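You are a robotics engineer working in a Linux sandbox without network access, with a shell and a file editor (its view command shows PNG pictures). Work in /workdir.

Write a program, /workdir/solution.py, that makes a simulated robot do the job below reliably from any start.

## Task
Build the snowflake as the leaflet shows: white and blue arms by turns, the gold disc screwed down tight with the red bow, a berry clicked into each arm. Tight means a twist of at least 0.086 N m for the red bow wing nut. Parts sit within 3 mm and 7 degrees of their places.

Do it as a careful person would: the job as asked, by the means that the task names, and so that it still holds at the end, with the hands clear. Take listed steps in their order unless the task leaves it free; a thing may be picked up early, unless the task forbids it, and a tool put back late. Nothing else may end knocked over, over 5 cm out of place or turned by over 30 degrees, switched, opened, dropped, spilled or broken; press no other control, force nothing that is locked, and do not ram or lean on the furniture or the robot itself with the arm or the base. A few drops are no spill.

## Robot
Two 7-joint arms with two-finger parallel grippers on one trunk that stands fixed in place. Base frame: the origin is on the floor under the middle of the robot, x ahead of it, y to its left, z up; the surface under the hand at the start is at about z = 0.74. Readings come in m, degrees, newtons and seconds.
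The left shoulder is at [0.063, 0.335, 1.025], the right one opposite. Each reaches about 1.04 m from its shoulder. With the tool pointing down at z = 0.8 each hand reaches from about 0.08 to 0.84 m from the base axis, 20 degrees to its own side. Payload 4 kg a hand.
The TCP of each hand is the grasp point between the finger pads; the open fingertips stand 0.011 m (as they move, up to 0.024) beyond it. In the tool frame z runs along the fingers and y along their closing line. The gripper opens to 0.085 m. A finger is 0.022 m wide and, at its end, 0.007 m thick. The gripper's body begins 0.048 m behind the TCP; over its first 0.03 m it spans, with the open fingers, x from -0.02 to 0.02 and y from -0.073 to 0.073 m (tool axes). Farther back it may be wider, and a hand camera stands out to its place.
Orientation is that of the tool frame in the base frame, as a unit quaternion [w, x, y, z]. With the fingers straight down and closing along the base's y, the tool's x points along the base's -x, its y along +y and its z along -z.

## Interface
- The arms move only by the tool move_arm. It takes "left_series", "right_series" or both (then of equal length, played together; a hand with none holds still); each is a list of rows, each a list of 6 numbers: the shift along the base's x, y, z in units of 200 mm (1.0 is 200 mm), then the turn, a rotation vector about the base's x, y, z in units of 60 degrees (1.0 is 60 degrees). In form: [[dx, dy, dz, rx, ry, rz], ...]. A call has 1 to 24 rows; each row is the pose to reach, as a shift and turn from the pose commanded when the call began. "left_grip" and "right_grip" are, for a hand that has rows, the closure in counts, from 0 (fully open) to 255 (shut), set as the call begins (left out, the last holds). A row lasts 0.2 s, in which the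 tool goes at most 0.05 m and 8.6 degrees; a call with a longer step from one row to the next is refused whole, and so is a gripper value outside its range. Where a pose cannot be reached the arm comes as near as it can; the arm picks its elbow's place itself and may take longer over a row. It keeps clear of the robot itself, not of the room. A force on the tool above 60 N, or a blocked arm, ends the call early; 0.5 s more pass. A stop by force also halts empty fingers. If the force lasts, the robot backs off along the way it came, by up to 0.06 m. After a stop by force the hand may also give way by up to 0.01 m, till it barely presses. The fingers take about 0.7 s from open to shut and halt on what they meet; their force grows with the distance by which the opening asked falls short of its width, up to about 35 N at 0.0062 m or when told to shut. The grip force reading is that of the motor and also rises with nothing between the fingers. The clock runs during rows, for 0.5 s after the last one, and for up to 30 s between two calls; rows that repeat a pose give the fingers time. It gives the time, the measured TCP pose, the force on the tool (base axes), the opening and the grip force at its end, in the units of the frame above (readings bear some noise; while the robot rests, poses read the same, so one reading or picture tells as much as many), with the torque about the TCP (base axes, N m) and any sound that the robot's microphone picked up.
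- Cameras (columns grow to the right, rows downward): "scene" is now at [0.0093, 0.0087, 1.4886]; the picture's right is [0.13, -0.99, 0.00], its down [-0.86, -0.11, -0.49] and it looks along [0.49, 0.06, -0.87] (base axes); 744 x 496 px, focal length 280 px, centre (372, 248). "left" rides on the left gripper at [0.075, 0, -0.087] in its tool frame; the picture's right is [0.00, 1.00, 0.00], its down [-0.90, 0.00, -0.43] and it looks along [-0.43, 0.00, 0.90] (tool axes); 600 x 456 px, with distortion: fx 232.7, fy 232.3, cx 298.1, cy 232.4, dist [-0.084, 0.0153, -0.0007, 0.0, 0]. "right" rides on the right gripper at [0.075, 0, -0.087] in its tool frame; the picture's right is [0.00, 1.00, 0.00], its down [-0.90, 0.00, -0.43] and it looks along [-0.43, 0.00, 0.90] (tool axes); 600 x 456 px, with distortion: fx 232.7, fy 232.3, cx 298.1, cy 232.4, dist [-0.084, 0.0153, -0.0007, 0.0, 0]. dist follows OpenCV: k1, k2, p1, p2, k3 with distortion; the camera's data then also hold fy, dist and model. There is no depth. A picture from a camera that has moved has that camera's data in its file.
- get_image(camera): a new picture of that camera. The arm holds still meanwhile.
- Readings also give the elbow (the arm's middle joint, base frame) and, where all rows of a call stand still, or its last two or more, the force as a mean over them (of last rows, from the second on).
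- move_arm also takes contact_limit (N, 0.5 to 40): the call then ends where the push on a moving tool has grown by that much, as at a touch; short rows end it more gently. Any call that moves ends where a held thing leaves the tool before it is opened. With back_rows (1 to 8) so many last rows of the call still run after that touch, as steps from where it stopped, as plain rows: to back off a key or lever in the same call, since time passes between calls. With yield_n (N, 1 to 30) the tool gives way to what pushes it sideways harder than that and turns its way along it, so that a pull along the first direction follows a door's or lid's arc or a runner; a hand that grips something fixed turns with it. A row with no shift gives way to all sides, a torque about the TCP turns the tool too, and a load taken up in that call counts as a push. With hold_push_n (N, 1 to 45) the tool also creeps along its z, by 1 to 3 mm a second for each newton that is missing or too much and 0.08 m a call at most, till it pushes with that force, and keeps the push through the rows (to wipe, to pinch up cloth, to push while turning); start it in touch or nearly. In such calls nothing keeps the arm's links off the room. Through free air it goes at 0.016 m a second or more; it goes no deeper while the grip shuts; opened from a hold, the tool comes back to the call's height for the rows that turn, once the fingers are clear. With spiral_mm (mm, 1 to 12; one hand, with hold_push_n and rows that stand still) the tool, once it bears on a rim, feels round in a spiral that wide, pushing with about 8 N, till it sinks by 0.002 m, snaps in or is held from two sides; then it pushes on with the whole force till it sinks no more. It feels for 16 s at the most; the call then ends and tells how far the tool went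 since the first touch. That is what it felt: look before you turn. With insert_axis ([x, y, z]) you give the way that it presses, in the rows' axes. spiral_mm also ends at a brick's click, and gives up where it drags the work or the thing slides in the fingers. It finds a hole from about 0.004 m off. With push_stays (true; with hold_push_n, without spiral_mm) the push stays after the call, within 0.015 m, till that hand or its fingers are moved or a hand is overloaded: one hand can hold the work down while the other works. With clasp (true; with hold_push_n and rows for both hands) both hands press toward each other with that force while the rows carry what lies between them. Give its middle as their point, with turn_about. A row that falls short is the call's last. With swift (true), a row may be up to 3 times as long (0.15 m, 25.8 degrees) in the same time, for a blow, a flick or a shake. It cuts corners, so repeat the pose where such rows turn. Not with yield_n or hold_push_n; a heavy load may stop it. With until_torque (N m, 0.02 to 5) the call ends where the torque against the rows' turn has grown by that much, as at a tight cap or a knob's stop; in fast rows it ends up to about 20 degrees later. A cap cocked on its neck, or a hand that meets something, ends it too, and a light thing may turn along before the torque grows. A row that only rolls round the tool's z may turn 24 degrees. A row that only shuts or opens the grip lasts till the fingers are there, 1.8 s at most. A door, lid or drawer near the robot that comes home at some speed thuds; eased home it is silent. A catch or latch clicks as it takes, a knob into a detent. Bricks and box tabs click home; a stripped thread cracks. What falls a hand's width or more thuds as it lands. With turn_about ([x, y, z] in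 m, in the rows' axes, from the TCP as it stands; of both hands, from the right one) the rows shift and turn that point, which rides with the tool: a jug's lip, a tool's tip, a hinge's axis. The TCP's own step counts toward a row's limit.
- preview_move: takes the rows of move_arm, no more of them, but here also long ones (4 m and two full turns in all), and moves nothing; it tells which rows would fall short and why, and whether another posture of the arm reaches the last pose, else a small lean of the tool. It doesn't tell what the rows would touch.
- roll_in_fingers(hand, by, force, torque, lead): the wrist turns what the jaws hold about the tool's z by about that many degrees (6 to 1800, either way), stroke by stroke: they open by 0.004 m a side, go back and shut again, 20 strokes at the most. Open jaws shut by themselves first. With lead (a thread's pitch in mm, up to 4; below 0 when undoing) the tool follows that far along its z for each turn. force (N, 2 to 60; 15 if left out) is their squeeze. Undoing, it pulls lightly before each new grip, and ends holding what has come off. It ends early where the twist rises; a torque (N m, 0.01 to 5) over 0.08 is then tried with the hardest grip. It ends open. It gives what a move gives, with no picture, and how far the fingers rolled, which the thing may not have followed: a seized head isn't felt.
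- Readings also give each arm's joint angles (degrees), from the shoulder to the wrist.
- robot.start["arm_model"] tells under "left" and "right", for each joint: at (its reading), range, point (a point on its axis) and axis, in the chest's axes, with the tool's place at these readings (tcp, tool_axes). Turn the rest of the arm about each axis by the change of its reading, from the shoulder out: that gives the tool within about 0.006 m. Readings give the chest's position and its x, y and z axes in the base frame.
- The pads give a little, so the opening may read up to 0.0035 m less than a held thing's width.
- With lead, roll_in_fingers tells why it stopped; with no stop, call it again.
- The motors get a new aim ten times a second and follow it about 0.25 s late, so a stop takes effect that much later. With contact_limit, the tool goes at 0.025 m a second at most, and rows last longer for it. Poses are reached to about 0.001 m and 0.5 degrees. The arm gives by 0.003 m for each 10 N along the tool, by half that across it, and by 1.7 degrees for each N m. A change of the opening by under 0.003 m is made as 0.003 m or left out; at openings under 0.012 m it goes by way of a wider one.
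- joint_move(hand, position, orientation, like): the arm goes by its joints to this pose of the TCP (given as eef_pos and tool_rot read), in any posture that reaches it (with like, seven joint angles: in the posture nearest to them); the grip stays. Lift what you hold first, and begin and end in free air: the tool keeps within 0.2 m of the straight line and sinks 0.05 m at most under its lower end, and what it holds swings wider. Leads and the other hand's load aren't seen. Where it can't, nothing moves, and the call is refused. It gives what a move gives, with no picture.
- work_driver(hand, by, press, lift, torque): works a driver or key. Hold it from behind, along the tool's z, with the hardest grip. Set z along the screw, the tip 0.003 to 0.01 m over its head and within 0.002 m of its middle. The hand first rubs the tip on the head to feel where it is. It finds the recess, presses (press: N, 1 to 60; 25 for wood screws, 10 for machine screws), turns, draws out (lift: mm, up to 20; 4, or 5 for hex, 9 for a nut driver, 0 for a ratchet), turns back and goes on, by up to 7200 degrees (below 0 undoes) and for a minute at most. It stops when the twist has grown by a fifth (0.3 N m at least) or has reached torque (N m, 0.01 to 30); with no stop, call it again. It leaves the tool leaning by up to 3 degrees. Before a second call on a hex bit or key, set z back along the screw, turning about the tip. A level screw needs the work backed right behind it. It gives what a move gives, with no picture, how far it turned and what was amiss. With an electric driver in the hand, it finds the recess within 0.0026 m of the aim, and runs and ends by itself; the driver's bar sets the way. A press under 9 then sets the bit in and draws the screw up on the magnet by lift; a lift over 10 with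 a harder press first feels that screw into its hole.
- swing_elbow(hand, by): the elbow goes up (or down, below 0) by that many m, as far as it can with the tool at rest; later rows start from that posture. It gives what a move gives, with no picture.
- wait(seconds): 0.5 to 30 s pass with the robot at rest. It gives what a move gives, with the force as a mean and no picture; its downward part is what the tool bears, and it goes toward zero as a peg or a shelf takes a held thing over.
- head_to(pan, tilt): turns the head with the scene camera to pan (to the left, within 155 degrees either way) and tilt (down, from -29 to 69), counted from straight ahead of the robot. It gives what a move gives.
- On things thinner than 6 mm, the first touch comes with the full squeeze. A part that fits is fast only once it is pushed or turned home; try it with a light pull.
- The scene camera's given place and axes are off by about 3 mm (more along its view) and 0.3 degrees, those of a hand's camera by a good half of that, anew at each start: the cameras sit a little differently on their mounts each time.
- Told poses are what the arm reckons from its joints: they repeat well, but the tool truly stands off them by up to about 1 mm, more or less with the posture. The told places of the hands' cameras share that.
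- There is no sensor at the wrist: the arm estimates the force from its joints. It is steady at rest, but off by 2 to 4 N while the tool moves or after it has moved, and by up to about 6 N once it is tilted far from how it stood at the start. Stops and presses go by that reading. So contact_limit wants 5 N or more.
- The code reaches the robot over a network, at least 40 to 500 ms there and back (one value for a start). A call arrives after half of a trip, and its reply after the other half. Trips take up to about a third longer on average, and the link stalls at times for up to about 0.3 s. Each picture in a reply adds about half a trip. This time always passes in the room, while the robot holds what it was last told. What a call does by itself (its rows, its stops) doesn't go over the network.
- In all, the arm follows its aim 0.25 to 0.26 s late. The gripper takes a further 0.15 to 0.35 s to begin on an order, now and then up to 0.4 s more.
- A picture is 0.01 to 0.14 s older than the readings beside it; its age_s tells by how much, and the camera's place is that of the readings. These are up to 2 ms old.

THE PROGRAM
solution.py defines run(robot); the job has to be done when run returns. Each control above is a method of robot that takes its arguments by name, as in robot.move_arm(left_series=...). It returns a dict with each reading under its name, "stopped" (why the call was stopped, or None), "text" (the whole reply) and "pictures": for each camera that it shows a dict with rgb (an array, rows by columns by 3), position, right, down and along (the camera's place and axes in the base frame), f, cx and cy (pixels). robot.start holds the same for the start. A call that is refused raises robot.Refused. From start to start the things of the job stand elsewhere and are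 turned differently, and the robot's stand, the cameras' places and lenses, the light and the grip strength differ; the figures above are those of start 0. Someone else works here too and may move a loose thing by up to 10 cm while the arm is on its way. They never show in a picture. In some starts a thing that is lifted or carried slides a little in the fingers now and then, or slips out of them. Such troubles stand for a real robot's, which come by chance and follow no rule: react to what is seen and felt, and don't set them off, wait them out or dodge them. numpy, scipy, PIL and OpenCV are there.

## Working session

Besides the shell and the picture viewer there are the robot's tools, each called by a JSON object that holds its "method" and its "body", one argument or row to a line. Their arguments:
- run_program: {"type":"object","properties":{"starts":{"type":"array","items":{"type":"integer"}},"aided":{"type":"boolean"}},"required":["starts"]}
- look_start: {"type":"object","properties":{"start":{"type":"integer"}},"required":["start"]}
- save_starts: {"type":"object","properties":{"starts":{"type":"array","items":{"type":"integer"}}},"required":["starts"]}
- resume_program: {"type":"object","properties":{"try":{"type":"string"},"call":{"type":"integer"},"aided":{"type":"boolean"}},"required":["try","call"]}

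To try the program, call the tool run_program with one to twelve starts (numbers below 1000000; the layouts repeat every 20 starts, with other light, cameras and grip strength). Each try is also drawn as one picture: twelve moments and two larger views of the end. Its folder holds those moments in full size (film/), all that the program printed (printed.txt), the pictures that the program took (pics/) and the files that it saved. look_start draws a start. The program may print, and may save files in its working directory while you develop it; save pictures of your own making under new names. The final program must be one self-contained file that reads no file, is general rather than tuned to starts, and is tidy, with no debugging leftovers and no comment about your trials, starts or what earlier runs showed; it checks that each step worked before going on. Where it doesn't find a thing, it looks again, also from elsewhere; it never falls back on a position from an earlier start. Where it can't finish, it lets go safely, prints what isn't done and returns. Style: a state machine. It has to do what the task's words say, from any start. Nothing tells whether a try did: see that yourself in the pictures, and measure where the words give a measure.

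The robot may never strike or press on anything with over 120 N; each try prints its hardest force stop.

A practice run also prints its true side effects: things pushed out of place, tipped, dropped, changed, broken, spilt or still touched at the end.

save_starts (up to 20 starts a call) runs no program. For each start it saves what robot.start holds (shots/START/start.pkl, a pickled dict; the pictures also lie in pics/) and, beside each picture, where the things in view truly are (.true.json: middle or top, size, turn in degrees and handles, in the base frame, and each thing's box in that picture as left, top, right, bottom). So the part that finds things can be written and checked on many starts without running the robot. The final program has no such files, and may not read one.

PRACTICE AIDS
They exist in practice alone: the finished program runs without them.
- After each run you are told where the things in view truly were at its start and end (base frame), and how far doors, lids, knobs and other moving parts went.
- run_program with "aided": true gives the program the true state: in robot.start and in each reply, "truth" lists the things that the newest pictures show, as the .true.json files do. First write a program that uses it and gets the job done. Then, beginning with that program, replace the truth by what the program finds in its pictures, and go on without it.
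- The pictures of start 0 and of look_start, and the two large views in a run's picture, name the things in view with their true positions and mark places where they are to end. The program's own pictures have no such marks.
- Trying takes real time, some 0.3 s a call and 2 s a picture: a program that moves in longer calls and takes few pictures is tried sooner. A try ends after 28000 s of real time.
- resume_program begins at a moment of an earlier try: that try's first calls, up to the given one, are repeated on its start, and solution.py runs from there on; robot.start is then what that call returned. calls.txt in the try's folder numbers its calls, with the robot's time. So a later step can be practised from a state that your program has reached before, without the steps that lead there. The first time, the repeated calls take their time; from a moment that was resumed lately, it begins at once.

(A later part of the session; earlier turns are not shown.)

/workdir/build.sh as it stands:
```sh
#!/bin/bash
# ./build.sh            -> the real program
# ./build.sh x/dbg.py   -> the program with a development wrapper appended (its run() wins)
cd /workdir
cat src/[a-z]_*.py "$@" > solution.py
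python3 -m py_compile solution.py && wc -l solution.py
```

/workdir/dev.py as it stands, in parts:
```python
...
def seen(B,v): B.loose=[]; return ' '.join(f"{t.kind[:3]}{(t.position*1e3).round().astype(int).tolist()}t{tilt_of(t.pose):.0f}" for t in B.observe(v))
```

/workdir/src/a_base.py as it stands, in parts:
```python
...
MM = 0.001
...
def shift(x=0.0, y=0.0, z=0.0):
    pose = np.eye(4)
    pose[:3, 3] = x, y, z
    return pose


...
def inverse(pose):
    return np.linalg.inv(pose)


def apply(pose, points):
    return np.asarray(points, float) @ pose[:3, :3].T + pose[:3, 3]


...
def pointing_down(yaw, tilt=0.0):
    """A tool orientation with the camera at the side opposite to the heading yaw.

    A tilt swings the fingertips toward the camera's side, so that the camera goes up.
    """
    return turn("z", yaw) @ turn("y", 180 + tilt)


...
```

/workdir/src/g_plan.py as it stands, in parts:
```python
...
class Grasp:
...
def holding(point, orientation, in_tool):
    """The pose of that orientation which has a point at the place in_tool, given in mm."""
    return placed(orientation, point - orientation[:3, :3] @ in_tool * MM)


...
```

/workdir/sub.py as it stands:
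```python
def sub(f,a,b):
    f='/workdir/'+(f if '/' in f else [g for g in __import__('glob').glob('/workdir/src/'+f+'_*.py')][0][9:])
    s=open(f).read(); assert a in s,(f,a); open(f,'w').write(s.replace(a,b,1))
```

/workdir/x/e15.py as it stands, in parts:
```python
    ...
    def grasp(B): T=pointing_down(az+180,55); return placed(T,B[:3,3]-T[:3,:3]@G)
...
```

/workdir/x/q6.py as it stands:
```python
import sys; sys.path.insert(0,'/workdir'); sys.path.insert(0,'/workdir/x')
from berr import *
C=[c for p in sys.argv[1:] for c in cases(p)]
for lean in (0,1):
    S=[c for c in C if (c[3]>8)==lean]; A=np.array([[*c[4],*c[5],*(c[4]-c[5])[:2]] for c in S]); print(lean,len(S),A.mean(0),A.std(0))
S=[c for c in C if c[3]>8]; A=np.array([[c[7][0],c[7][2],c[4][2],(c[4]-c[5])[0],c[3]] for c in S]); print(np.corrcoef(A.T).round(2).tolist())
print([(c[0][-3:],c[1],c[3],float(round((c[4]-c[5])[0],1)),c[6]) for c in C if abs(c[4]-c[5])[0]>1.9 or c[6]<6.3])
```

```bash
cd /workdir && cat src/g_plan.py
```

```text
# ---------------------------------------------------------------- choosing hand, grasp and place

@dataclass
class Grasp:
    tool: np.ndarray
    opening: float
    squeezes: tuple         # the openings to ask for, one after the other
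    widths: tuple           # the least and the most that the opening reads with the thing held
    cost: float = 0.0
    builds: bool = False    # the thing can be built in with this grasp
    true: bool = True       # the thing keeps its attitude as the fingers close
    reserve: float = 0.0    # by how much the hand may stay higher, where it has no room
    span: float = 0.0       # the width of a foam part before the fingers squash it
    slanted: bool = False   # the hand comes and goes along its fingers, not from above

    def way(self, tool):
        return -tool[:3, 2] if self.slanted else UP

    def backed(self, distance):
        """The tool's pose on its way to the grasp."""
        return shift(*self.way(self.tool) * distance) @ self.tool


def holding(point, orientation, in_tool):
    """The pose of that orientation which has a point at the place in_tool, given in mm."""
    return placed(orientation, point - orientation[:3, :3] @ in_tool * MM)


def arm_grasps(pose):
    """Lightly across the ends of the long branches; else across the tail or the short branches."""
    for yaw, cost in ((0, 0.0), (180, 1.0)):
        for lean, high in ((0, 6), (0, 9), (0, 12), (0, 15), (-14, 8), (14, 8)):
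            tool = holding(apply(pose, [0, 0, (high - 20) * MM]), pose @ pointing_down(yaw, lean), [0, 0, 20])
            for opening in (57, 53):
                extra = abs(lean) / 10 + (high - 6) / 4 + (57 - opening) / 4
                yield Grasp(tool, opening * MM, (48 * MM, 45 * MM), (38 * MM, 49 * MM), cost + extra, True,
                            span=ARM_SPAN)
    for yaw, (x, span), high in product((0, 180), ((-24 * MM, 16 * MM), (31 * MM, 37 * MM)), (8, 14)):
        tool = pose @ shift(x, 0, high * MM) @ pointing_down(yaw)
        yield Grasp(tool, span + 9 * MM, (span - 9 * MM,), (span - 8.5 * MM, span + 2 * MM), 3 + high / 10, span=span)


def disc_grasps(pose):
    for yaw in range(0, 360, 20):
        for lean in (0, -12, 12):
            tool = holding(apply(pose, [0, 0, (9 + abs(lean) / 10) * MM]), pose @ pointing_down(yaw, lean), [0, 0, 20])
            yield Grasp(tool, 42 * MM, (26 * MM,), (27 * MM, 33 * MM), abs(lean) / 8, True)


def bow_grasps(pose):
    """By the wings' ends, from above or from a side to turn it over; else across the knot."""
    middle = apply(pose, [0, 0, BOW_HEIGHT / 2])
    by_wings = dict(opening=53 * MM, squeezes=(39 * MM,), widths=(40.3 * MM, 44.5 * MM))
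    level = turn("z", heading(pose[:3, 0]))
    level = turn_onto(level[:3, 0], pose[:3, 0]) @ level
    if tilt_of(pose) < 40:
        for yaw in (90, -90):
            for depth in (19.3, 21.3):
                tool = holding(middle, pose @ pointing_down(yaw), [0, 0, depth])
                yield Grasp(tool, cost=(depth - 19.3) / 2, builds=True, **by_wings)
    for yaw, lean in product((90, -90), (-25, 0, 25, 40, 50)):
        tool = holding(middle, level @ pointing_down(yaw, lean), [-0.11 * lean, 0, 19.3])
        yield Grasp(tool, cost=1.0, reserve=7 * MM, **by_wings)
    for yaw, lean, offset in product((0, 180), (0, -15, 15), (0, -6, 6)):
        tool = holding(middle, (pose if tilt_of(pose) < 40 else level) @ pointing_down(yaw, lean), [offset, 0, 20.5])
        yield Grasp(tool, 23 * MM, (10 * MM,), (11.3 * MM, 17 * MM), 2 + abs(lean) / 10 + abs(offset) / 8)


def berry_grasps(pose):
    """By the ball: along the stem if it stands or lies dipped; else from above or aslant, to lay it down anew."""
    ball = pose[:3, 3]
    by_ball = dict(opening=24 * MM, squeezes=(12 * MM,), widths=(13.8 * MM, 18 * MM))
    if tilt_of(pose) < 30:
        for yaw in range(0, 360, 20):
            for lean in (0, -18, 18):
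                tool = holding(ball, pointing_down(yaw, lean), [-0.3 * lean, 0, 19.5 + abs(lean) / 25])
                yield Grasp(tool, cost=abs(lean) / 15, builds=True, **by_ball)
        return
    azimuth = heading(-pose[:3, 2])
    if tilt_of(pose) < 90 - RESTING_DIP / 2:
        yield Grasp(holding(ball, pointing_down(azimuth + 180, 55), [-5.8, 0, 20.2]), builds=True, **by_ball)
    for yaw, way in ((azimuth + 180, 1), (azimuth, -1)):
        for offset in (3, 0, -4, -7):
            for lean in (0, -15, 15):
                tool = holding(ball, pointing_down(yaw, lean), [way * offset, 0, 20])
                yield Grasp(tool, cost=(1 - way) / 4 + (3 - offset) / 8 + abs(lean) / 10, reserve=7 * MM, **by_ball)
    for yaw in range(0, 360, 10):
        across = np.vstack([apply(pose, piece) - ball for piece in BERRY.pieces]) @ pointing_down(yaw)[:3, 1] / MM
        middle = (across.max() + across.min()) / 2
        anyhow = dict(opening=(np.ptp(across) + 8) * MM, squeezes=(12 * MM,), widths=(13.5 * MM, 29 * MM), true=False)
        for offset, lean in ((0, 0), (-4, 0), (4, 0), (-7, 0), (7, 0), (-8.5, 0), (3, -20), (-3, 20)):
            tool = holding(ball, pointing_down(yaw, lean), [offset, -middle, 19])
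            yield Grasp(tool, cost=3 + abs(offset) / 5 + abs(lean) / 20 + (offset < -8), reserve=6 * MM, **anyhow)
        tool = holding(ball, pointing_down(yaw, 55), [-5.8, -middle, 20.2])
        yield Grasp(tool, cost=9, reserve=3 * MM, slanted=True, **anyhow)


GRASPS = {"white": arm_grasps, "blue": arm_grasps, "disc": disc_grasps, "bow": bow_grasps, "berry": berry_grasps}


def places_of(bench, kind):
    """The poses in which a kind of part may be built in, each with its key. Only an arm's turn matters."""
    yaws = [0] if kind in SLOTS else range(0, 360, 20)
    return [(home @ turn("z", yaw), key) for key, home in bench.homes(kind).items() for yaw in yaws]


def lies_in(thing, bench, key):
    """Whether a loose thing lies where a part, or the fingers that bring it, have to go."""
    points = np.vstack(thing.pieces)
    if key[0] == "arm":
        x, y, _ = apply(inverse(bench.slot(key[1])), points).T
        return bool(np.any((x > -50 * MM) & (x < 56 * MM) & (abs(y) < np.where(x < 20 * MM, 46 * MM, 27 * MM))))
    middle = apply(bench.slot(key[1]), [ARM_HOLE, 0, 0]) if key[0] == "berry" else bench.hub[:3, 3]
    near = np.hypot(*(points - middle)[:, :2].T) < (25 if key[0] == "berry" else 42) * MM
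    return bool(np.any(near & (points[:, 2] > bench.hub[2, 3] + 3 * MM)))


def obstacles(bench, kind, things):
    """The fewest loose things that have to give way, so that one of these things of a kind can be built in."""
    return min(([thing for thing in bench.loose if lies_in(thing, bench, key) and [thing] != things]
                for key in bench.homes(kind)), key=len)


def attitudes(thing, true):
    """How a thing may be laid down, if its grasp holds it true: (pose at release, pose at rest, cost)."""
    if thing.kind in SLOTS:
        return [(shift(z=ARM_THICK),) * 2 + (0.0,)]
    if thing.kind == "disc":
        return [(np.eye(4),) * 2 + (0.0,)]
    if thing.kind == "bow":
        def rolled(angle):
            height = BOW_HEIGHT / 2 * (1 + 0.4 * abs(np.sin(np.radians(angle * 2))))
            return shift(z=height) @ turn("x", angle) @ shift(z=-BOW_HEIGHT / 2)

        return [(rolled(rest + short), rolled(rest), abs(short) / 10)
                for rest in (0, 90, -90) for short in (0, 15, -15)]
    if tilt_of(thing.pose) < 30:
        return [(shift(z=STEM_TIP),) * 2 + (0.0,)]
    ball = [0, 0, BALL_RADIUS + 0.5 * MM]
    dip = min(90 - tilt_of(thing.pose), RESTING_DIP)
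    options = [(lying(ball, 0, dip), lying(ball, 0, 0), 0.0)]
    return options + [(lying(ball, 0, RESTING_DIP + 2), lying(ball, 0, RESTING_DIP), 0.0)] * true


@dataclass
class Plan:
    cost: float
    thing: Thing = None
    hand: Hand = None
    grasp: Grasp = None
    place: np.ndarray = None        # the thing's pose at release
    key: tuple = None               # its place in the snowflake; None if it is only laid down


NO_PLAN = Plan(np.inf)


def cheapest(plans):
    return min(plans, key=lambda plan: plan.cost, default=NO_PLAN)


class Planner:
    """Weighs the ways to move one thing, by the arms' postures and the room that the hands have."""
    CLEAR = 0.5 * MM
    DROPS = {"white": 1 * MM, "blue": 1 * MM, "disc": 1 * MM, "bow": 6 * MM, "berry": 4.5 * MM}
    SPOTS_X = np.arange(-0.09, 0.125, 0.035)        # where a thing may be laid down, seen from the hub
    SPOTS_Y = (0.165, 0.2, 0.235, 0.27, 0.305, 0.44, 0.48)

    def __init__(self, bench, hands, thing):
        self.bench, self.hands, self.thing = bench, hands, thing
        self.reliefs = [bench.relief(margin * MM, thing) for margin in (1.5, 3.0, 5.5)]
        self.unrest = thing.troubles + max(0, thing.layings - 2)
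        self.chance = np.random.default_rng(self.unrest)
        self.home_strains = {}

    def whim(self):
        """A cost by chance, so that what has not worked is tried in another way."""
        return self.unrest * self.chance.random()

    def rooms(self, tool, grasp):
        """The room under the hand at each margin. Slanted fingers may reach into a side of the leaflet's stand."""
        cloud, over_foot = apply(tool, hand_cloud(grasp.opening, np.mean(grasp.widths))), np.inf
        if grasp.slanted:
            inside = self.bench.in_leaflet(cloud)
            over_foot = cloud[inside, 2].min(initial=np.inf) - TABLE_Z - LEAFLET_FOOT
            cloud = np.vstack([cloud[~inside], cloud + grasp.way(tool) * RUN_IN])
        return np.minimum([relief.room(cloud) for relief in self.reliefs], over_foot)

    def crowding(self, tool, grasp, drop=0.0):
        """The cost of the room that the hand lacks, and by how much it has to stay higher."""
        rooms = self.rooms(tool, grasp)
        higher = max(0.0, self.CLEAR - rooms[0])
        if higher > drop:
            return np.inf, 0.0
        return 1.2 * np.sum(rooms + higher < self.CLEAR / 2) + higher / (2 * MM), higher

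    def picks(self, builds):
        """The possible picks as plans without a place, the cheapest first."""
        plans = []
        for grasp in GRASPS[self.thing.kind](self.thing.pose):
            if grasp.builds or not builds:
                crowding, higher = self.crowding(grasp.tool, grasp, grasp.reserve)
                grasp.tool = shift(z=higher) @ grasp.tool
                cost = grasp.cost + crowding + (higher / (2 * MM)) ** 3 + 2 * self.whim()
                for hand in self.hands if np.isfinite(cost) else ():
                    way = 3 * np.linalg.norm((grasp.tool - hand.aim)[:3, 3])
                    swing = np.linalg.norm(turn_between(grasp.tool, hand.aim)) / 300
                    again = 2 * sum(old.hand is hand and close_to(old.grasp.tool, grasp.tool, 12 * MM, 10)
                                    for old in self.bench.failed)
                    plans.append(Plan(cost + way + swing + again + hand.strain(grasp.tool), self.thing, hand, grasp))
        return sorted((plan for plan in plans if np.isfinite(plan.cost)), key=lambda plan: plan.cost)

    def placing(self, pick, options):
        """Completes a pick with the best of the options, each a (cost, pose, key)."""
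        from_thing = inverse(self.thing.pose) @ pick.grasp.tool
        best = NO_PLAN
        for cost, pose, key in options:
            if pick.cost + cost >= best.cost:
                continue
            cost += pick.cost + pick.hand.strain(pose @ from_thing)
            if cost < best.cost:
                crowding, higher = self.crowding(pose @ from_thing, pick.grasp, self.DROPS[self.thing.kind])
                place = pose if key else shift(z=higher) @ pose
                best = cheapest([best, Plan(cost + crowding, self.thing, pick.hand, pick.grasp, place, key)])
        return best

    def building(self, picks=None):
        """The best way to build the thing in at once."""
        bench, kind = self.bench, self.thing.kind
        taken = {key for key in bench.homes(kind) for thing in bench.loose
                 if thing is not self.thing and lies_in(thing, bench, key)}
        options = [(0.0, pose, key) for pose, key in places_of(bench, kind) if key not in taken]
        best = NO_PLAN
        for pick in picks or self.picks(builds=True):
            if pick.cost < best.cost:
                best = cheapest([best, self.placing(pick, options)])
        return best

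    def laying(self, picks=None):
        """The best way to lay the thing down in the clear, so that it can be built in from there."""
        best, options = NO_PLAN, {}
        for pick in picks or self.picks(builds=False):
            true = pick.grasp.true
            if true not in options:
                options[true] = self.clear_places(true)
            if options[true] and pick.cost + options[true][0][0] < best.cost:
                best = cheapest([best, self.placing(pick, options[true])])
        return best

    def clear_places(self, true):
        """The options for laying the thing down, the cheapest first."""
        bench, kind = self.bench, self.thing.kind
        wide = bench.relief(22 * MM, self.thing)
        options = []
        for x, y, side in product(self.SPOTS_X, self.SPOTS_Y, (1, -1)):
            spot = apply(bench.board, [x, y * side, 0])
            spot[2] = bench.levels(spot, 0.0)[0]
            for yaw, (release, rest, cost) in product(range(0, 360, 30), attitudes(self.thing, true)):
                there = Thing(kind, flat(*spot, yaw) @ rest)
                points = apply(there.pose, CLOUDS[kind])
                from_hub = np.hypot(*(points - bench.hub[:3, 3]).T[:2]).min()
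                if np.all(abs(wide.at(points) - spot[2]) < MM) and from_hub > 0.135:
                    cost += 3 * apart(spot, self.thing.position) + (y > 0.4) + self.onward(there) + self.whim()
                    options.append((cost, flat(*spot, yaw) @ release, None))
        return sorted(options, key=lambda option: option[0])

    def onward(self, thing):
        """Roughly what it would cost to build a thing in from where it lies."""
        best = 12 + 20 * apart(thing.position, self.bench.hub[:3, 3])
        grasps = (grasp for grasp in GRASPS[thing.kind](thing.pose) if grasp.cost <= 1)
        for index, grasp in enumerate(takewhile(lambda grasp: grasp.builds, grasps)):
            for hand in self.hands:
                if (hand, index) not in self.home_strains:
                    from_thing = inverse(thing.pose) @ grasp.tool
                    self.home_strains[hand, index] = min(
                        hand.strain(pose @ from_thing) for pose, _ in places_of(self.bench, thing.kind))
                cost = grasp.cost + self.home_strains[hand, index]
                if cost < best:
                    cost += hand.strain(grasp.tool)
                    best = min(best, cost + self.crowding(grasp.tool, grasp)[0]) if cost < best else best
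        return best


def next_move(bench, hands, kind, things):
    """What to do next to get one of these things of a kind built in."""
    planners = [Planner(bench, hands, thing) for thing in things]
    best = cheapest(planner.building() for planner in planners)
    patience = 3 * best.thing.layings if best.thing else 0
    if best.cost < 7 + patience:
        return best
    planners = [Planner(bench, hands, thing) for thing in obstacles(bench, kind, things)] or planners
    for planner in sorted(planners, key=lambda planner: cheapest(planner.picks(builds=False)).cost):
        plan = planner.laying()
        if np.isfinite(plan.cost):
            return plan if plan.cost + 2 + patience < best.cost else best
    return best
```

```bash
cd /workdir && ./py x/q6.py 036 039 2>&1 | tail; ./py x/berr.py 039_start140 039_start151 | cut -c1-170
```

```text
0 42 [-0.6  0.1  0.2 -0.3 -0.1 -0.1 -0.3  0.1] [0.9 0.6 0.5 1.  0.7 0.1 1.2 0.4]
1 109 [ 0.4 -0.   1.3 -0.7 -0.   0.   1.   0. ] [1.  0.7 0.6 0.7 0.8 0.2 0.9 0.5]
[[1.0, 0.46, -0.12, -0.15, 0.14], [0.46, 1.0, 0.08, 0.01, 0.02], [-0.12, 0.08, 1.0, 0.76, -0.07], [-0.15, 0.01, 0.76, 1.0, 0.02], [0.14, 0.02, -0.07, 0.02, 1.0]]
[('121', 99, 1, -7.2, 5.6), ('124', 131, 18, 2.2, 9.0), ('125', 130, 18, 1.4, 4.6), ('125', 133, 17, 2.0, 4.6), ('125', 137, 18, 2.2, 8.3), ('126', 189, 19, 2.5, 8.0), ('140', 127, 19, 3.5, 5.0), ('140', 131, 19, 3.6, 8.3), ('140', 159, 18, 2.7, 4.2), ('140', 162, 19, 1.7, 4.6), ('140', 166, 19, 2.4, 8.4), ('140', 200, 20, 3.3, 7.8), ('142', 95, 18, 2.3, 8.6), ('144', 154, 18, 2.4, 8.1), ('146', 164, 17, 2.2, 8.0), ('149', 178, 18, 2.2, 8.7), ('151', 117, 16, 3.3, 5.3), ('151', 120, 16, 3.4, 7.8), ('151', 197, 18, 1.9, 8.0)]
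039_start140 119 right 0 berry err [-0.5 -0.4 -0.6] seat err [-1.3 -0.7 -0.3] diff [0.7 0.3] sink 8.3 [ 0.6  0.6 19.6]
039_start140 127 right 19 berry err [ 3. -0.  3.] seat err [-0.5  0.7  0.4] diff [ 3.5 -0.8] sink 5.0 [-5.6  0.7 20.7]
039_start140 131 right 19 berry err [ 1.1 -1.   2.8] seat err [-2.5 -1.5 -0.2] diff [3.6 0.4] sink 8.3 [-5.6  0.7 20.7]
039_start140 144 right 1 berry err [-0.5 -1.1  0.9] seat err [-0.8 -1.8  0.1] diff [0.3 0.8] sink 8.6 [ 1.1  0.6 19.3]
039_start140 159 right 18 berry err [1.1 0.5 3.2] seat err [-1.5  0.9  0.4] diff [ 2.7 -0.4] sink 4.2 [-6.1  0.6 20.2]
039_start140 162 right 19 berry err [ 1.2 -1.5  2.2] seat err [-0.6 -1.8 -0.3] diff [1.7 0.2] sink 4.6 [-6.1  0.6 20.2]
039_start140 166 right 19 berry err [ 1.6 -1.9  2.7] seat err [-0.8 -1.8 -0.1] diff [ 2.4 -0.1] sink 8.4 [-6.1  0.6 20.2]
039_start140 190 right 19 berry err [ 1.1 -1.9  1.6] seat err [-0.2 -2.4 -0.2] diff [1.4 0.5] sink 8.0 [-6.1  0.6 20.2]
039_start140 200 right 20 berry err [ 2.6 -2.2  1.9] seat err [-0.6 -2.2 -0.5] diff [3.3 0.1] sink 7.8 [-5.4  0.7 20.8]
039_start140 224 left 18 berry err [0.5 1.4 1.1] seat err [0.3 1.1 0.3] diff [0.2 0.3] sink 7.4 [-5.3  1.  20.5]
039_start151 117 left 16 berry err [ 1.7 -0.1  2.9] seat err [-1.6 -0.2  0.2] diff [3.3 0. ] sink 5.3 [-5.8  0.4 21.5]
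039_start151 120 left 16 berry err [ 3.1 -0.7  3.3] seat err [-0.3 -0.8  0.1] diff [3.4 0.1] sink 7.8 [-5.8  0.4 21.5]
039_start151 128 right 14 berry err [-0.4  0.3  0.8] seat err [-1.   0.6  0. ] diff [ 0.6 -0.3] sink 8.0 [-4.7  0.4 19.7]
039_start151 137 right 17 berry err [0.7 0.4 1.3] seat err [-0.5  0.2  0. ] diff [1.2 0.2] sink 7.1 [-6.   0.2 20.6]
039_start151 155 right 19 berry err [0.4 0.4 1.9] seat err [-0.8  0.2  0.2] diff [1.2 0.1] sink 7.1 [-4.9  0.2 20.8]
039_start151 172 left 18 berry err [-1.4 -0.2  1.6] seat err [-2.  -0.4  0.3] diff [0.6 0.1] sink 8.3 [-5.5  0.2 21. ]
039_start151 197 left 18 berry err [-0.8 -0.5  2.1] seat err [-2.7 -0.9  0.4] diff [1.9 0.5] sink 8.0 [-6.1  0.3 20.3]
039_start151 216 left 19 berry err [ 0.8 -1.1  0.8] seat err [ 0.1 -1.6  0.1] diff [0.7 0.5] sink 7.0 [-4.6  0.2 21.1]
```

```bash
cd /workdir && cp -r src old/src_041 && cat > x/p12.py <<'EOF'
import sys; sys.path.insert(0,'/workdir')
from sub import sub
sub('g', """    slanted: bool = False   # the hand comes and goes along its fingers, not from above
""", """    slanted: bool = False   # the hand comes and goes along its fingers, not from above
    ride: float = 0.0       # by how much the thing rides up between the closing pads
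""")
sub('g', """        yield Grasp(holding(ball, pointing_down(azimuth + 180, 55), [-5.8, 0, 20.2]), builds=True, **by_ball)
""", """        tool = holding(ball, pointing_down(azimuth + 180, 55), [-5.8, 0, 20.2])
        yield Grasp(tool, builds=True, ride=1.4 * MM, **by_ball)
""")
sub('i', """        in_tool = inverse(hand.pose) @ seen.pose
""", """        in_tool = inverse(hand.pose) @ shift(z=grasp.ride) @ seen.pose
""")
sub('j', """            looks += [partial(self.look_at, apply(bench.board @ bench.leaflet, [x, y, 0]), 0.13, yaws)
                      for x, y, yaws in ((-0.03, 0.23, (90, 45)), (-0.11, 0.14, (0, 70, -70)), (-0.03, -0.23, (-90, -45)))]
""", """            beside = ((-0.03, 0.23, (90, 45)), (-0.11, 0.14, (0, 70, -70)), (-0.03, -0.23, (-90, -45)))
            looks += [partial(self.look_at, apply(bench.board @ bench.leaflet, [x, y, 0]), 0.13, yaws)
                      for x, y, yaws in beside]
""")
EOF
python3 x/p12.py && ./build.sh x/dbg.py && awk 'length>120{print FILENAME": "FNR": "length}' src/*.py; cat src/f_bench.py src/h_pilot.py
```

```text
2337 solution.py
# ---------------------------------------------------------------- what is on the table

COUNTS = {"white": 3, "blue": 3, "disc": 1, "bow": 1, "berry": 6}      # in the leaflet's order
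SLOTS = {"white": (0, 2, 4), "blue": (1, 3, 5)}
FASTENED = ("bow", "berry")
NAMES = {"white": "white arm", "blue": "blue arm", "disc": "gold disc", "bow": "red bow", "berry": "berry"}


def levelled(pose, kind, home):
    """A built-in part's pose without what is only the error of a fit: it lies flat, and mostly at its home's height."""
    return flat(*pose[:2, 3], (pose if kind in FASTENED else home)[2, 3], heading(pose[:3, 0]))


class Relief:
    """The heights of everything on the table, seen from above."""
    CELL = 1.5 * MM
    CORNER = np.array([0.0, -0.9])

    def __init__(self, ground=TABLE_Z):
        self.heights = np.full((800, 1200), ground, np.float32)

    def add(self, pieces, margin=0.0):
        for piece in pieces:
            widened = (piece[:, None, :2] + ring(margin, 0, 8)[:, :2]).reshape(-1, 2)
            hull = cv2.convexHull(np.round((widened - self.CORNER)[:, ::-1] / self.CELL).astype(np.int32))
            left, top, width, height = cv2.boundingRect(hull)
            part = self.heights[max(top, 0):max(top + height, 0), max(left, 0):max(left + width, 0)]
            if part.size:
                layer = cv2.fillConvexPoly(np.zeros_like(part), hull - [max(left, 0), max(top, 0)], piece[:, 2].max())
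                np.maximum(part, layer, out=part)
        return self

    def at(self, points):
        cells = np.round((points[..., :2] - self.CORNER) / self.CELL).astype(int)
        return self.heights[cells[..., 0].clip(0, 799), cells[..., 1].clip(0, 1199)]

    def room(self, points):
        """How high the lowest of these points stays over what lies under it."""
        return float((points[..., 2] - self.at(points)).min())


class Bench:
    """The board, the hub and the leaflet, the parts that are built in and those that lie loose."""
    LAYERS = {"hub": 0, "white": 1, "blue": 1, "disc": 2, "bow": 3, "berry": 3}

    def __init__(self, board, hub, leaflet):
        self.board, self.hub = board, hub
        self.leaflet = None if leaflet is None else inverse(board) @ leaflet
        self.leaflet_doubt = 15 * MM
        self.built = {}
        self.loose = []
        self.failed = []        # the plans that did not work out

    def over_rack(self, point):
        x, y, _ = apply(inverse(self.board), point)
        return abs(x - np.mean(RACK_BOX[:2])) < 5 * MM and RACK_BOX[2] < y < RACK_BOX[3]

    def levels(self, point, radius):
        """The heights of the faces within a radius of a point on which a thing may lie."""
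        def outside(limits):
            x, y, _ = apply(inverse(self.board), point)
            return max(limits[0] - x, x - limits[1], limits[2] - y, y - limits[3])

        top, from_hub = self.board[2, 3], apart(point, self.hub[:3, 3])
        flake = ARM_SEAT + 48 * MM if self.built else 48 * MM
        faces = [(top - BOARD_THICK, outside(BOARD_BOX) > -radius),
                 (top, outside(BOARD_BOX) < radius and outside(RACK_BOX) > -radius),
                 (top + RACK_TOP, outside(RACK_BOX) < radius),
                 (top + ARM_THICK, from_hub < flake + radius),
                 (top + ARM_THICK + DISC_HEIGHT, ("disc", 0) in self.built and from_hub < BOSS_WIDTH / 2 + radius)]
        return [height for height, near in faces if near]

    def slot(self, number):
        return self.hub @ turn("z", 60 * number) @ shift(ARM_SEAT, 0, ARM_THICK - HUB_TOP)

    def out_of_line(self, key):
        """How far a built-in arm stands to the left of its slot's line."""
        return (inverse(self.slot(key[1])) @ self.built[key].pose)[1, 3]

    def berry_seats(self):
        return {("berry", number): apply(thing.pose, [ARM_HOLE, 0, BERRY_SEAT])
                for (part, number), thing in self.built.items() if part == "arm"}

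    def homes(self, kind):
        """The free places of a kind of part in the snowflake, as poses by their keys."""
        if kind in SLOTS:
            homes = {("arm", number): self.slot(number) for number in SLOTS[kind]}
        elif kind == "berry":
            homes = {("berry", number): shift(*apply(self.slot(number), [ARM_HOLE, 0, BERRY_SEAT]))
                     for number in range(6)}
            homes.update({key: shift(*seat) for key, seat in self.berry_seats().items()})
        else:
            homes = {(kind, 0): self.hub @ shift(z=ARM_THICK - HUB_TOP + DISC_HEIGHT * (kind == "bow"))}
        return {key: pose for key, pose in homes.items() if key not in self.built}

    def adopt(self, thing):
        """Counts a thing as built in if it stands in a free place whose turn has come. Returns whether it does."""
        for key, home in self.homes(thing.kind).items():
            off = inverse(home) @ thing.pose
            standing = apart(off[:3, 3], [0, 0]) < 3.5 * MM and tilt_of(off) < (3 if thing.kind in SLOTS else 12)
            low = -4 * MM < off[2, 3] < (9 * MM if thing.kind in FASTENED else 2 * MM)
            due = not any(self.wanted(kind) for kind in takewhile(lambda kind: kind != thing.kind, COUNTS))
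            if standing and low and due and (thing.kind not in SLOTS or abs(heading(off[:3, 0])) < 6):
                self.built[key] = Thing(thing.kind, levelled(thing.pose, thing.kind, home))
                return True
        return False

    def leaflet_pieces(self):
        """The leaflet; if it was not found, all the room behind the board counts as taken."""
        if self.leaflet is None:
            return [apply(self.board, box(0.21, 0.5, -0.4, 0.4, -BOARD_THICK, LEAFLET_SIZE[2]))]
        return [apply(self.board @ self.leaflet, piece) for piece in LEAFLET.pieces]

    def in_leaflet(self, points):
        """Which points lie in an open side of the leaflet's stand."""
        if self.leaflet is None:
            return np.zeros(len(points), bool)
        depth, width, height = LEAFLET_SIZE
        x, y, z = apply(shift(depth / 2) @ inverse(self.board @ self.leaflet), points).T
        behind_card = x > z * LEAFLET_LEAN / height + 3 * MM + self.leaflet_doubt
        return behind_card & (x < LEAFLET_LEAN) & (abs(abs(y) - width / 2 + 30 * MM) < 34 * MM + self.leaflet_doubt)

    def relief(self, margin, without=None):
        """The heights with every thing widened by a margin."""
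        relief = Relief().add(self.leaflet_pieces(), margin + self.leaflet_doubt)
        relief.add([apply(self.board, piece) for piece in BOARD.pieces], margin)
        relief.add([apply(self.hub, piece) for piece in HUB.pieces], margin)
        for thing in self.loose + list(self.built.values()):
            if thing is not without:
                relief.add(thing.pieces, margin)
        return relief

    def hidden(self, view, held=None):
        """The mask of where a picture is not searched: the fingers, the leaflet, what is held or fastened."""
        printed = self.leaflet_pieces() if self.leaflet is None else [apply(self.board @ self.leaflet, LEAFLET.card)]
        leaflet = surface(printed, 15 * MM)
        leaflet = leaflet[unit(leaflet - view.eye) @ view.axes[:, 2] > 0.4]
        known = [thing for thing in self.built.values() if thing.kind in FASTENED] + [held] * bool(held)
        return view.fingers | view.cover([leaflet] + [piece for thing in known for piece in thing.pieces], 3)

    def revise(self, thing, views):
        """Measures a loose thing in pictures from different sides."""
        seen = Finder(self, views, [self.hidden(view) for view in views]).again(thing)
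        if seen.good(0.5, 0.4):
            thing.pose = seen.pose

    def observe(self, view, held=None):
        """Brings the loose things up to date with a picture. Returns those that it shows."""
        hidden = self.hidden(view, held)
        found = [new for new in Finder(self, [view], [hidden]).all()
                 if not any(new.same_as(old) for old in self.built.values()) and not self.adopt(new)]
        for old in list(self.loose):
            twin = next((new for new in found if new.same_as(old)), None)
            if twin is None and self.plain_to_see(old, view, hidden):
                self.loose.remove(old)
            elif twin is not None:
                if twin.distance < 1.25 * old.distance or twin.distance < NEAR:
                    old.pose, old.distance = twin.pose, twin.distance
                found[found.index(twin)] = old
        self.loose = found + [old for old in self.loose if old not in found]
        for kind in COUNTS:
            wanted = self.wanted(kind) - bool(held and held.kind == kind)
            for doubtful in sorted(self.of_kind(kind), key=lambda thing: thing.distance)[wanted and wanted + 2:]:
                self.loose.remove(doubtful)
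        return [thing for thing in found if thing in self.loose]

    def plain_to_see(self, thing, view, hidden):
        sight = unit(thing.position - view.eye)
        near_enough = np.linalg.norm(thing.position - view.eye) < max(NEAR, 1.1 * thing.distance)
        in_sight = view.shows(view.project(np.vstack(thing.pieces)), hidden, 12).all()
        return near_enough and sight[2] < -0.7 and in_sight

    def of_kind(self, kind):
        return [thing for thing in self.loose if thing.kind == kind]

    def wanted(self, kind):
        """How many parts of a kind have still to be built in."""
        return COUNTS[kind] - sum(thing.kind == kind for thing in self.built.values())

    def missing(self):
        """The kinds of which a part is neither built in nor known to lie somewhere."""
        return [kind for kind in COUNTS if len(self.of_kind(kind)) < self.wanted(kind)]

    def measure(self, view, kind, pose, slack, held=None):
        """Fits a part of the snowflake, leaving out what lies over it."""
        above = [thing for thing in self.built.values() if self.LAYERS[thing.kind] > self.LAYERS[kind]]
        hidden = view.fingers | view.cover([piece for thing in above + [held] if thing for piece in thing.pieces])
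        shape = SHAPES.get(kind) or (HUB.rim() if len(self.built) > 3 else HUB)
        return fit([view], AnyColour(shape) if kind == "disc" else shape, pose, slack, hidden=[hidden])

    def update_leaflet(self, view):
        """Once the leaflet has been measured from close by, the hands may go nearer to it."""
        if self.leaflet is not None:
            leaflet = fit([view], LEAFLET, self.board @ self.leaflet, (6, 6, 0.3, 0.1, 0.1, 1), (12, 8, 4, 2.5, 1.5))
            if leaflet.good(0.8, 0.08):
                self.leaflet, self.leaflet_doubt = inverse(self.board) @ leaflet.pose, 1 * MM

    def update_hub(self, view, held=None):
        """The hub has some play on the board."""
        hub = self.measure(view, "hub", self.hub, (1.5, 1.5, 0.1, 0.1, 0.1, 2), held)
        if hub.good(0.6, 0.2):
            self.hub = flat(*hub.pose[:2, 3], self.hub[2, 3], heading(hub.pose[:3, 0]))


# ---------------------------------------------------------------- moving through the air

class Pilot:
    """Takes one hand at a time from place to place, over all that is on the table."""
    MARGIN = 8 * MM
    FLOOR = TABLE_Z + 45 * MM       # higher than any loose part, known or not

    def __init__(self, hands):
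        self.hands, self.bench = hands, None

    def go(self, hand, goal, gap=None):
        for other in self.hands:
            if other is not hand:
                self.park(other)
        if not self.fly(hand, goal, gap):
            self.park(hand)
            hand.repose()
            if not self.fly(hand, goal, gap):
                raise Setback(f"the {hand.name} hand has no way to go")

    def park(self, hand):
        if close_to(hand.aim, hand.parking, 0.01, 2) or self.fly(hand, hand.parking, None if hand.load else 0.085):
            return
        hand.follow(line(hand.aim, placed(hand.aim, [min(hand.aim[0, 3], 0.4), hand.aim[1, 3], 0.98])))
        hand.repose()

    def fly(self, hand, goal, gap):
        """Takes the best route that the arm can follow. Returns whether there was one."""
        routes = self.routes(hand, goal, gap)
        for sag in (45, 10):
            hand.raise_elbow(sag)
            for rows in routes:
                if hand.can_follow(rows):
                    hand.travel(rows, gap)
                    return True
        return False

    def routes(self, hand, goal, gap):
        """Rows that lead up, across at the lowest safe height, and down; the best routes first.

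        On a detour the hand goes across upright, and nearer to the robot.
        """
        cloud = hand_cloud(hand.gap, hand.gap if gap is None else gap)
        if hand.load:
            cloud = np.vstack([cloud, apply(hand.load.pose, CLOUDS[hand.load.thing.kind])])
        relief = self.bench.relief(self.MARGIN) if self.bench else Relief(hand.parking[2, 3] - 40 * MM)
        np.maximum(relief.heights, self.FLOOR, out=relief.heights)
        routes = []
        for detour, extra_yaw in product((False, True), (0, -360, 360)):
            def across(start, end, step):
                near, far = (placed(pointing_down(yaw_of(pose)), pose[:3, 3] - [0.08, 0, 0]) if detour else pose
                             for pose in (start, end))
                return line(start, near, step) + line(near, far, step, extra_yaw) + line(far, end, step)

            strain = hand.path_strain(across(hand.aim, goal, 0.08))
            if np.isfinite(strain):
                level = self.MARGIN + max(pose[2, 3] - relief.room(apply(pose, cloud))
                                          for pose in across(hand.aim, goal, 0.02))
                start, end = (shift(z=max(0.0, level - pose[2, 3])) @ pose for pose in (hand.aim, goal))
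                rows = line(hand.aim, start, 0.03) + across(start, end, 0.04) + line(end, goal, 0.025)
                routes.append((strain + 0.02 * len(rows) + 10 * level + 0.4 * detour, rows))
        return [rows for _, rows in sorted(routes, key=lambda route: route[0])]
```

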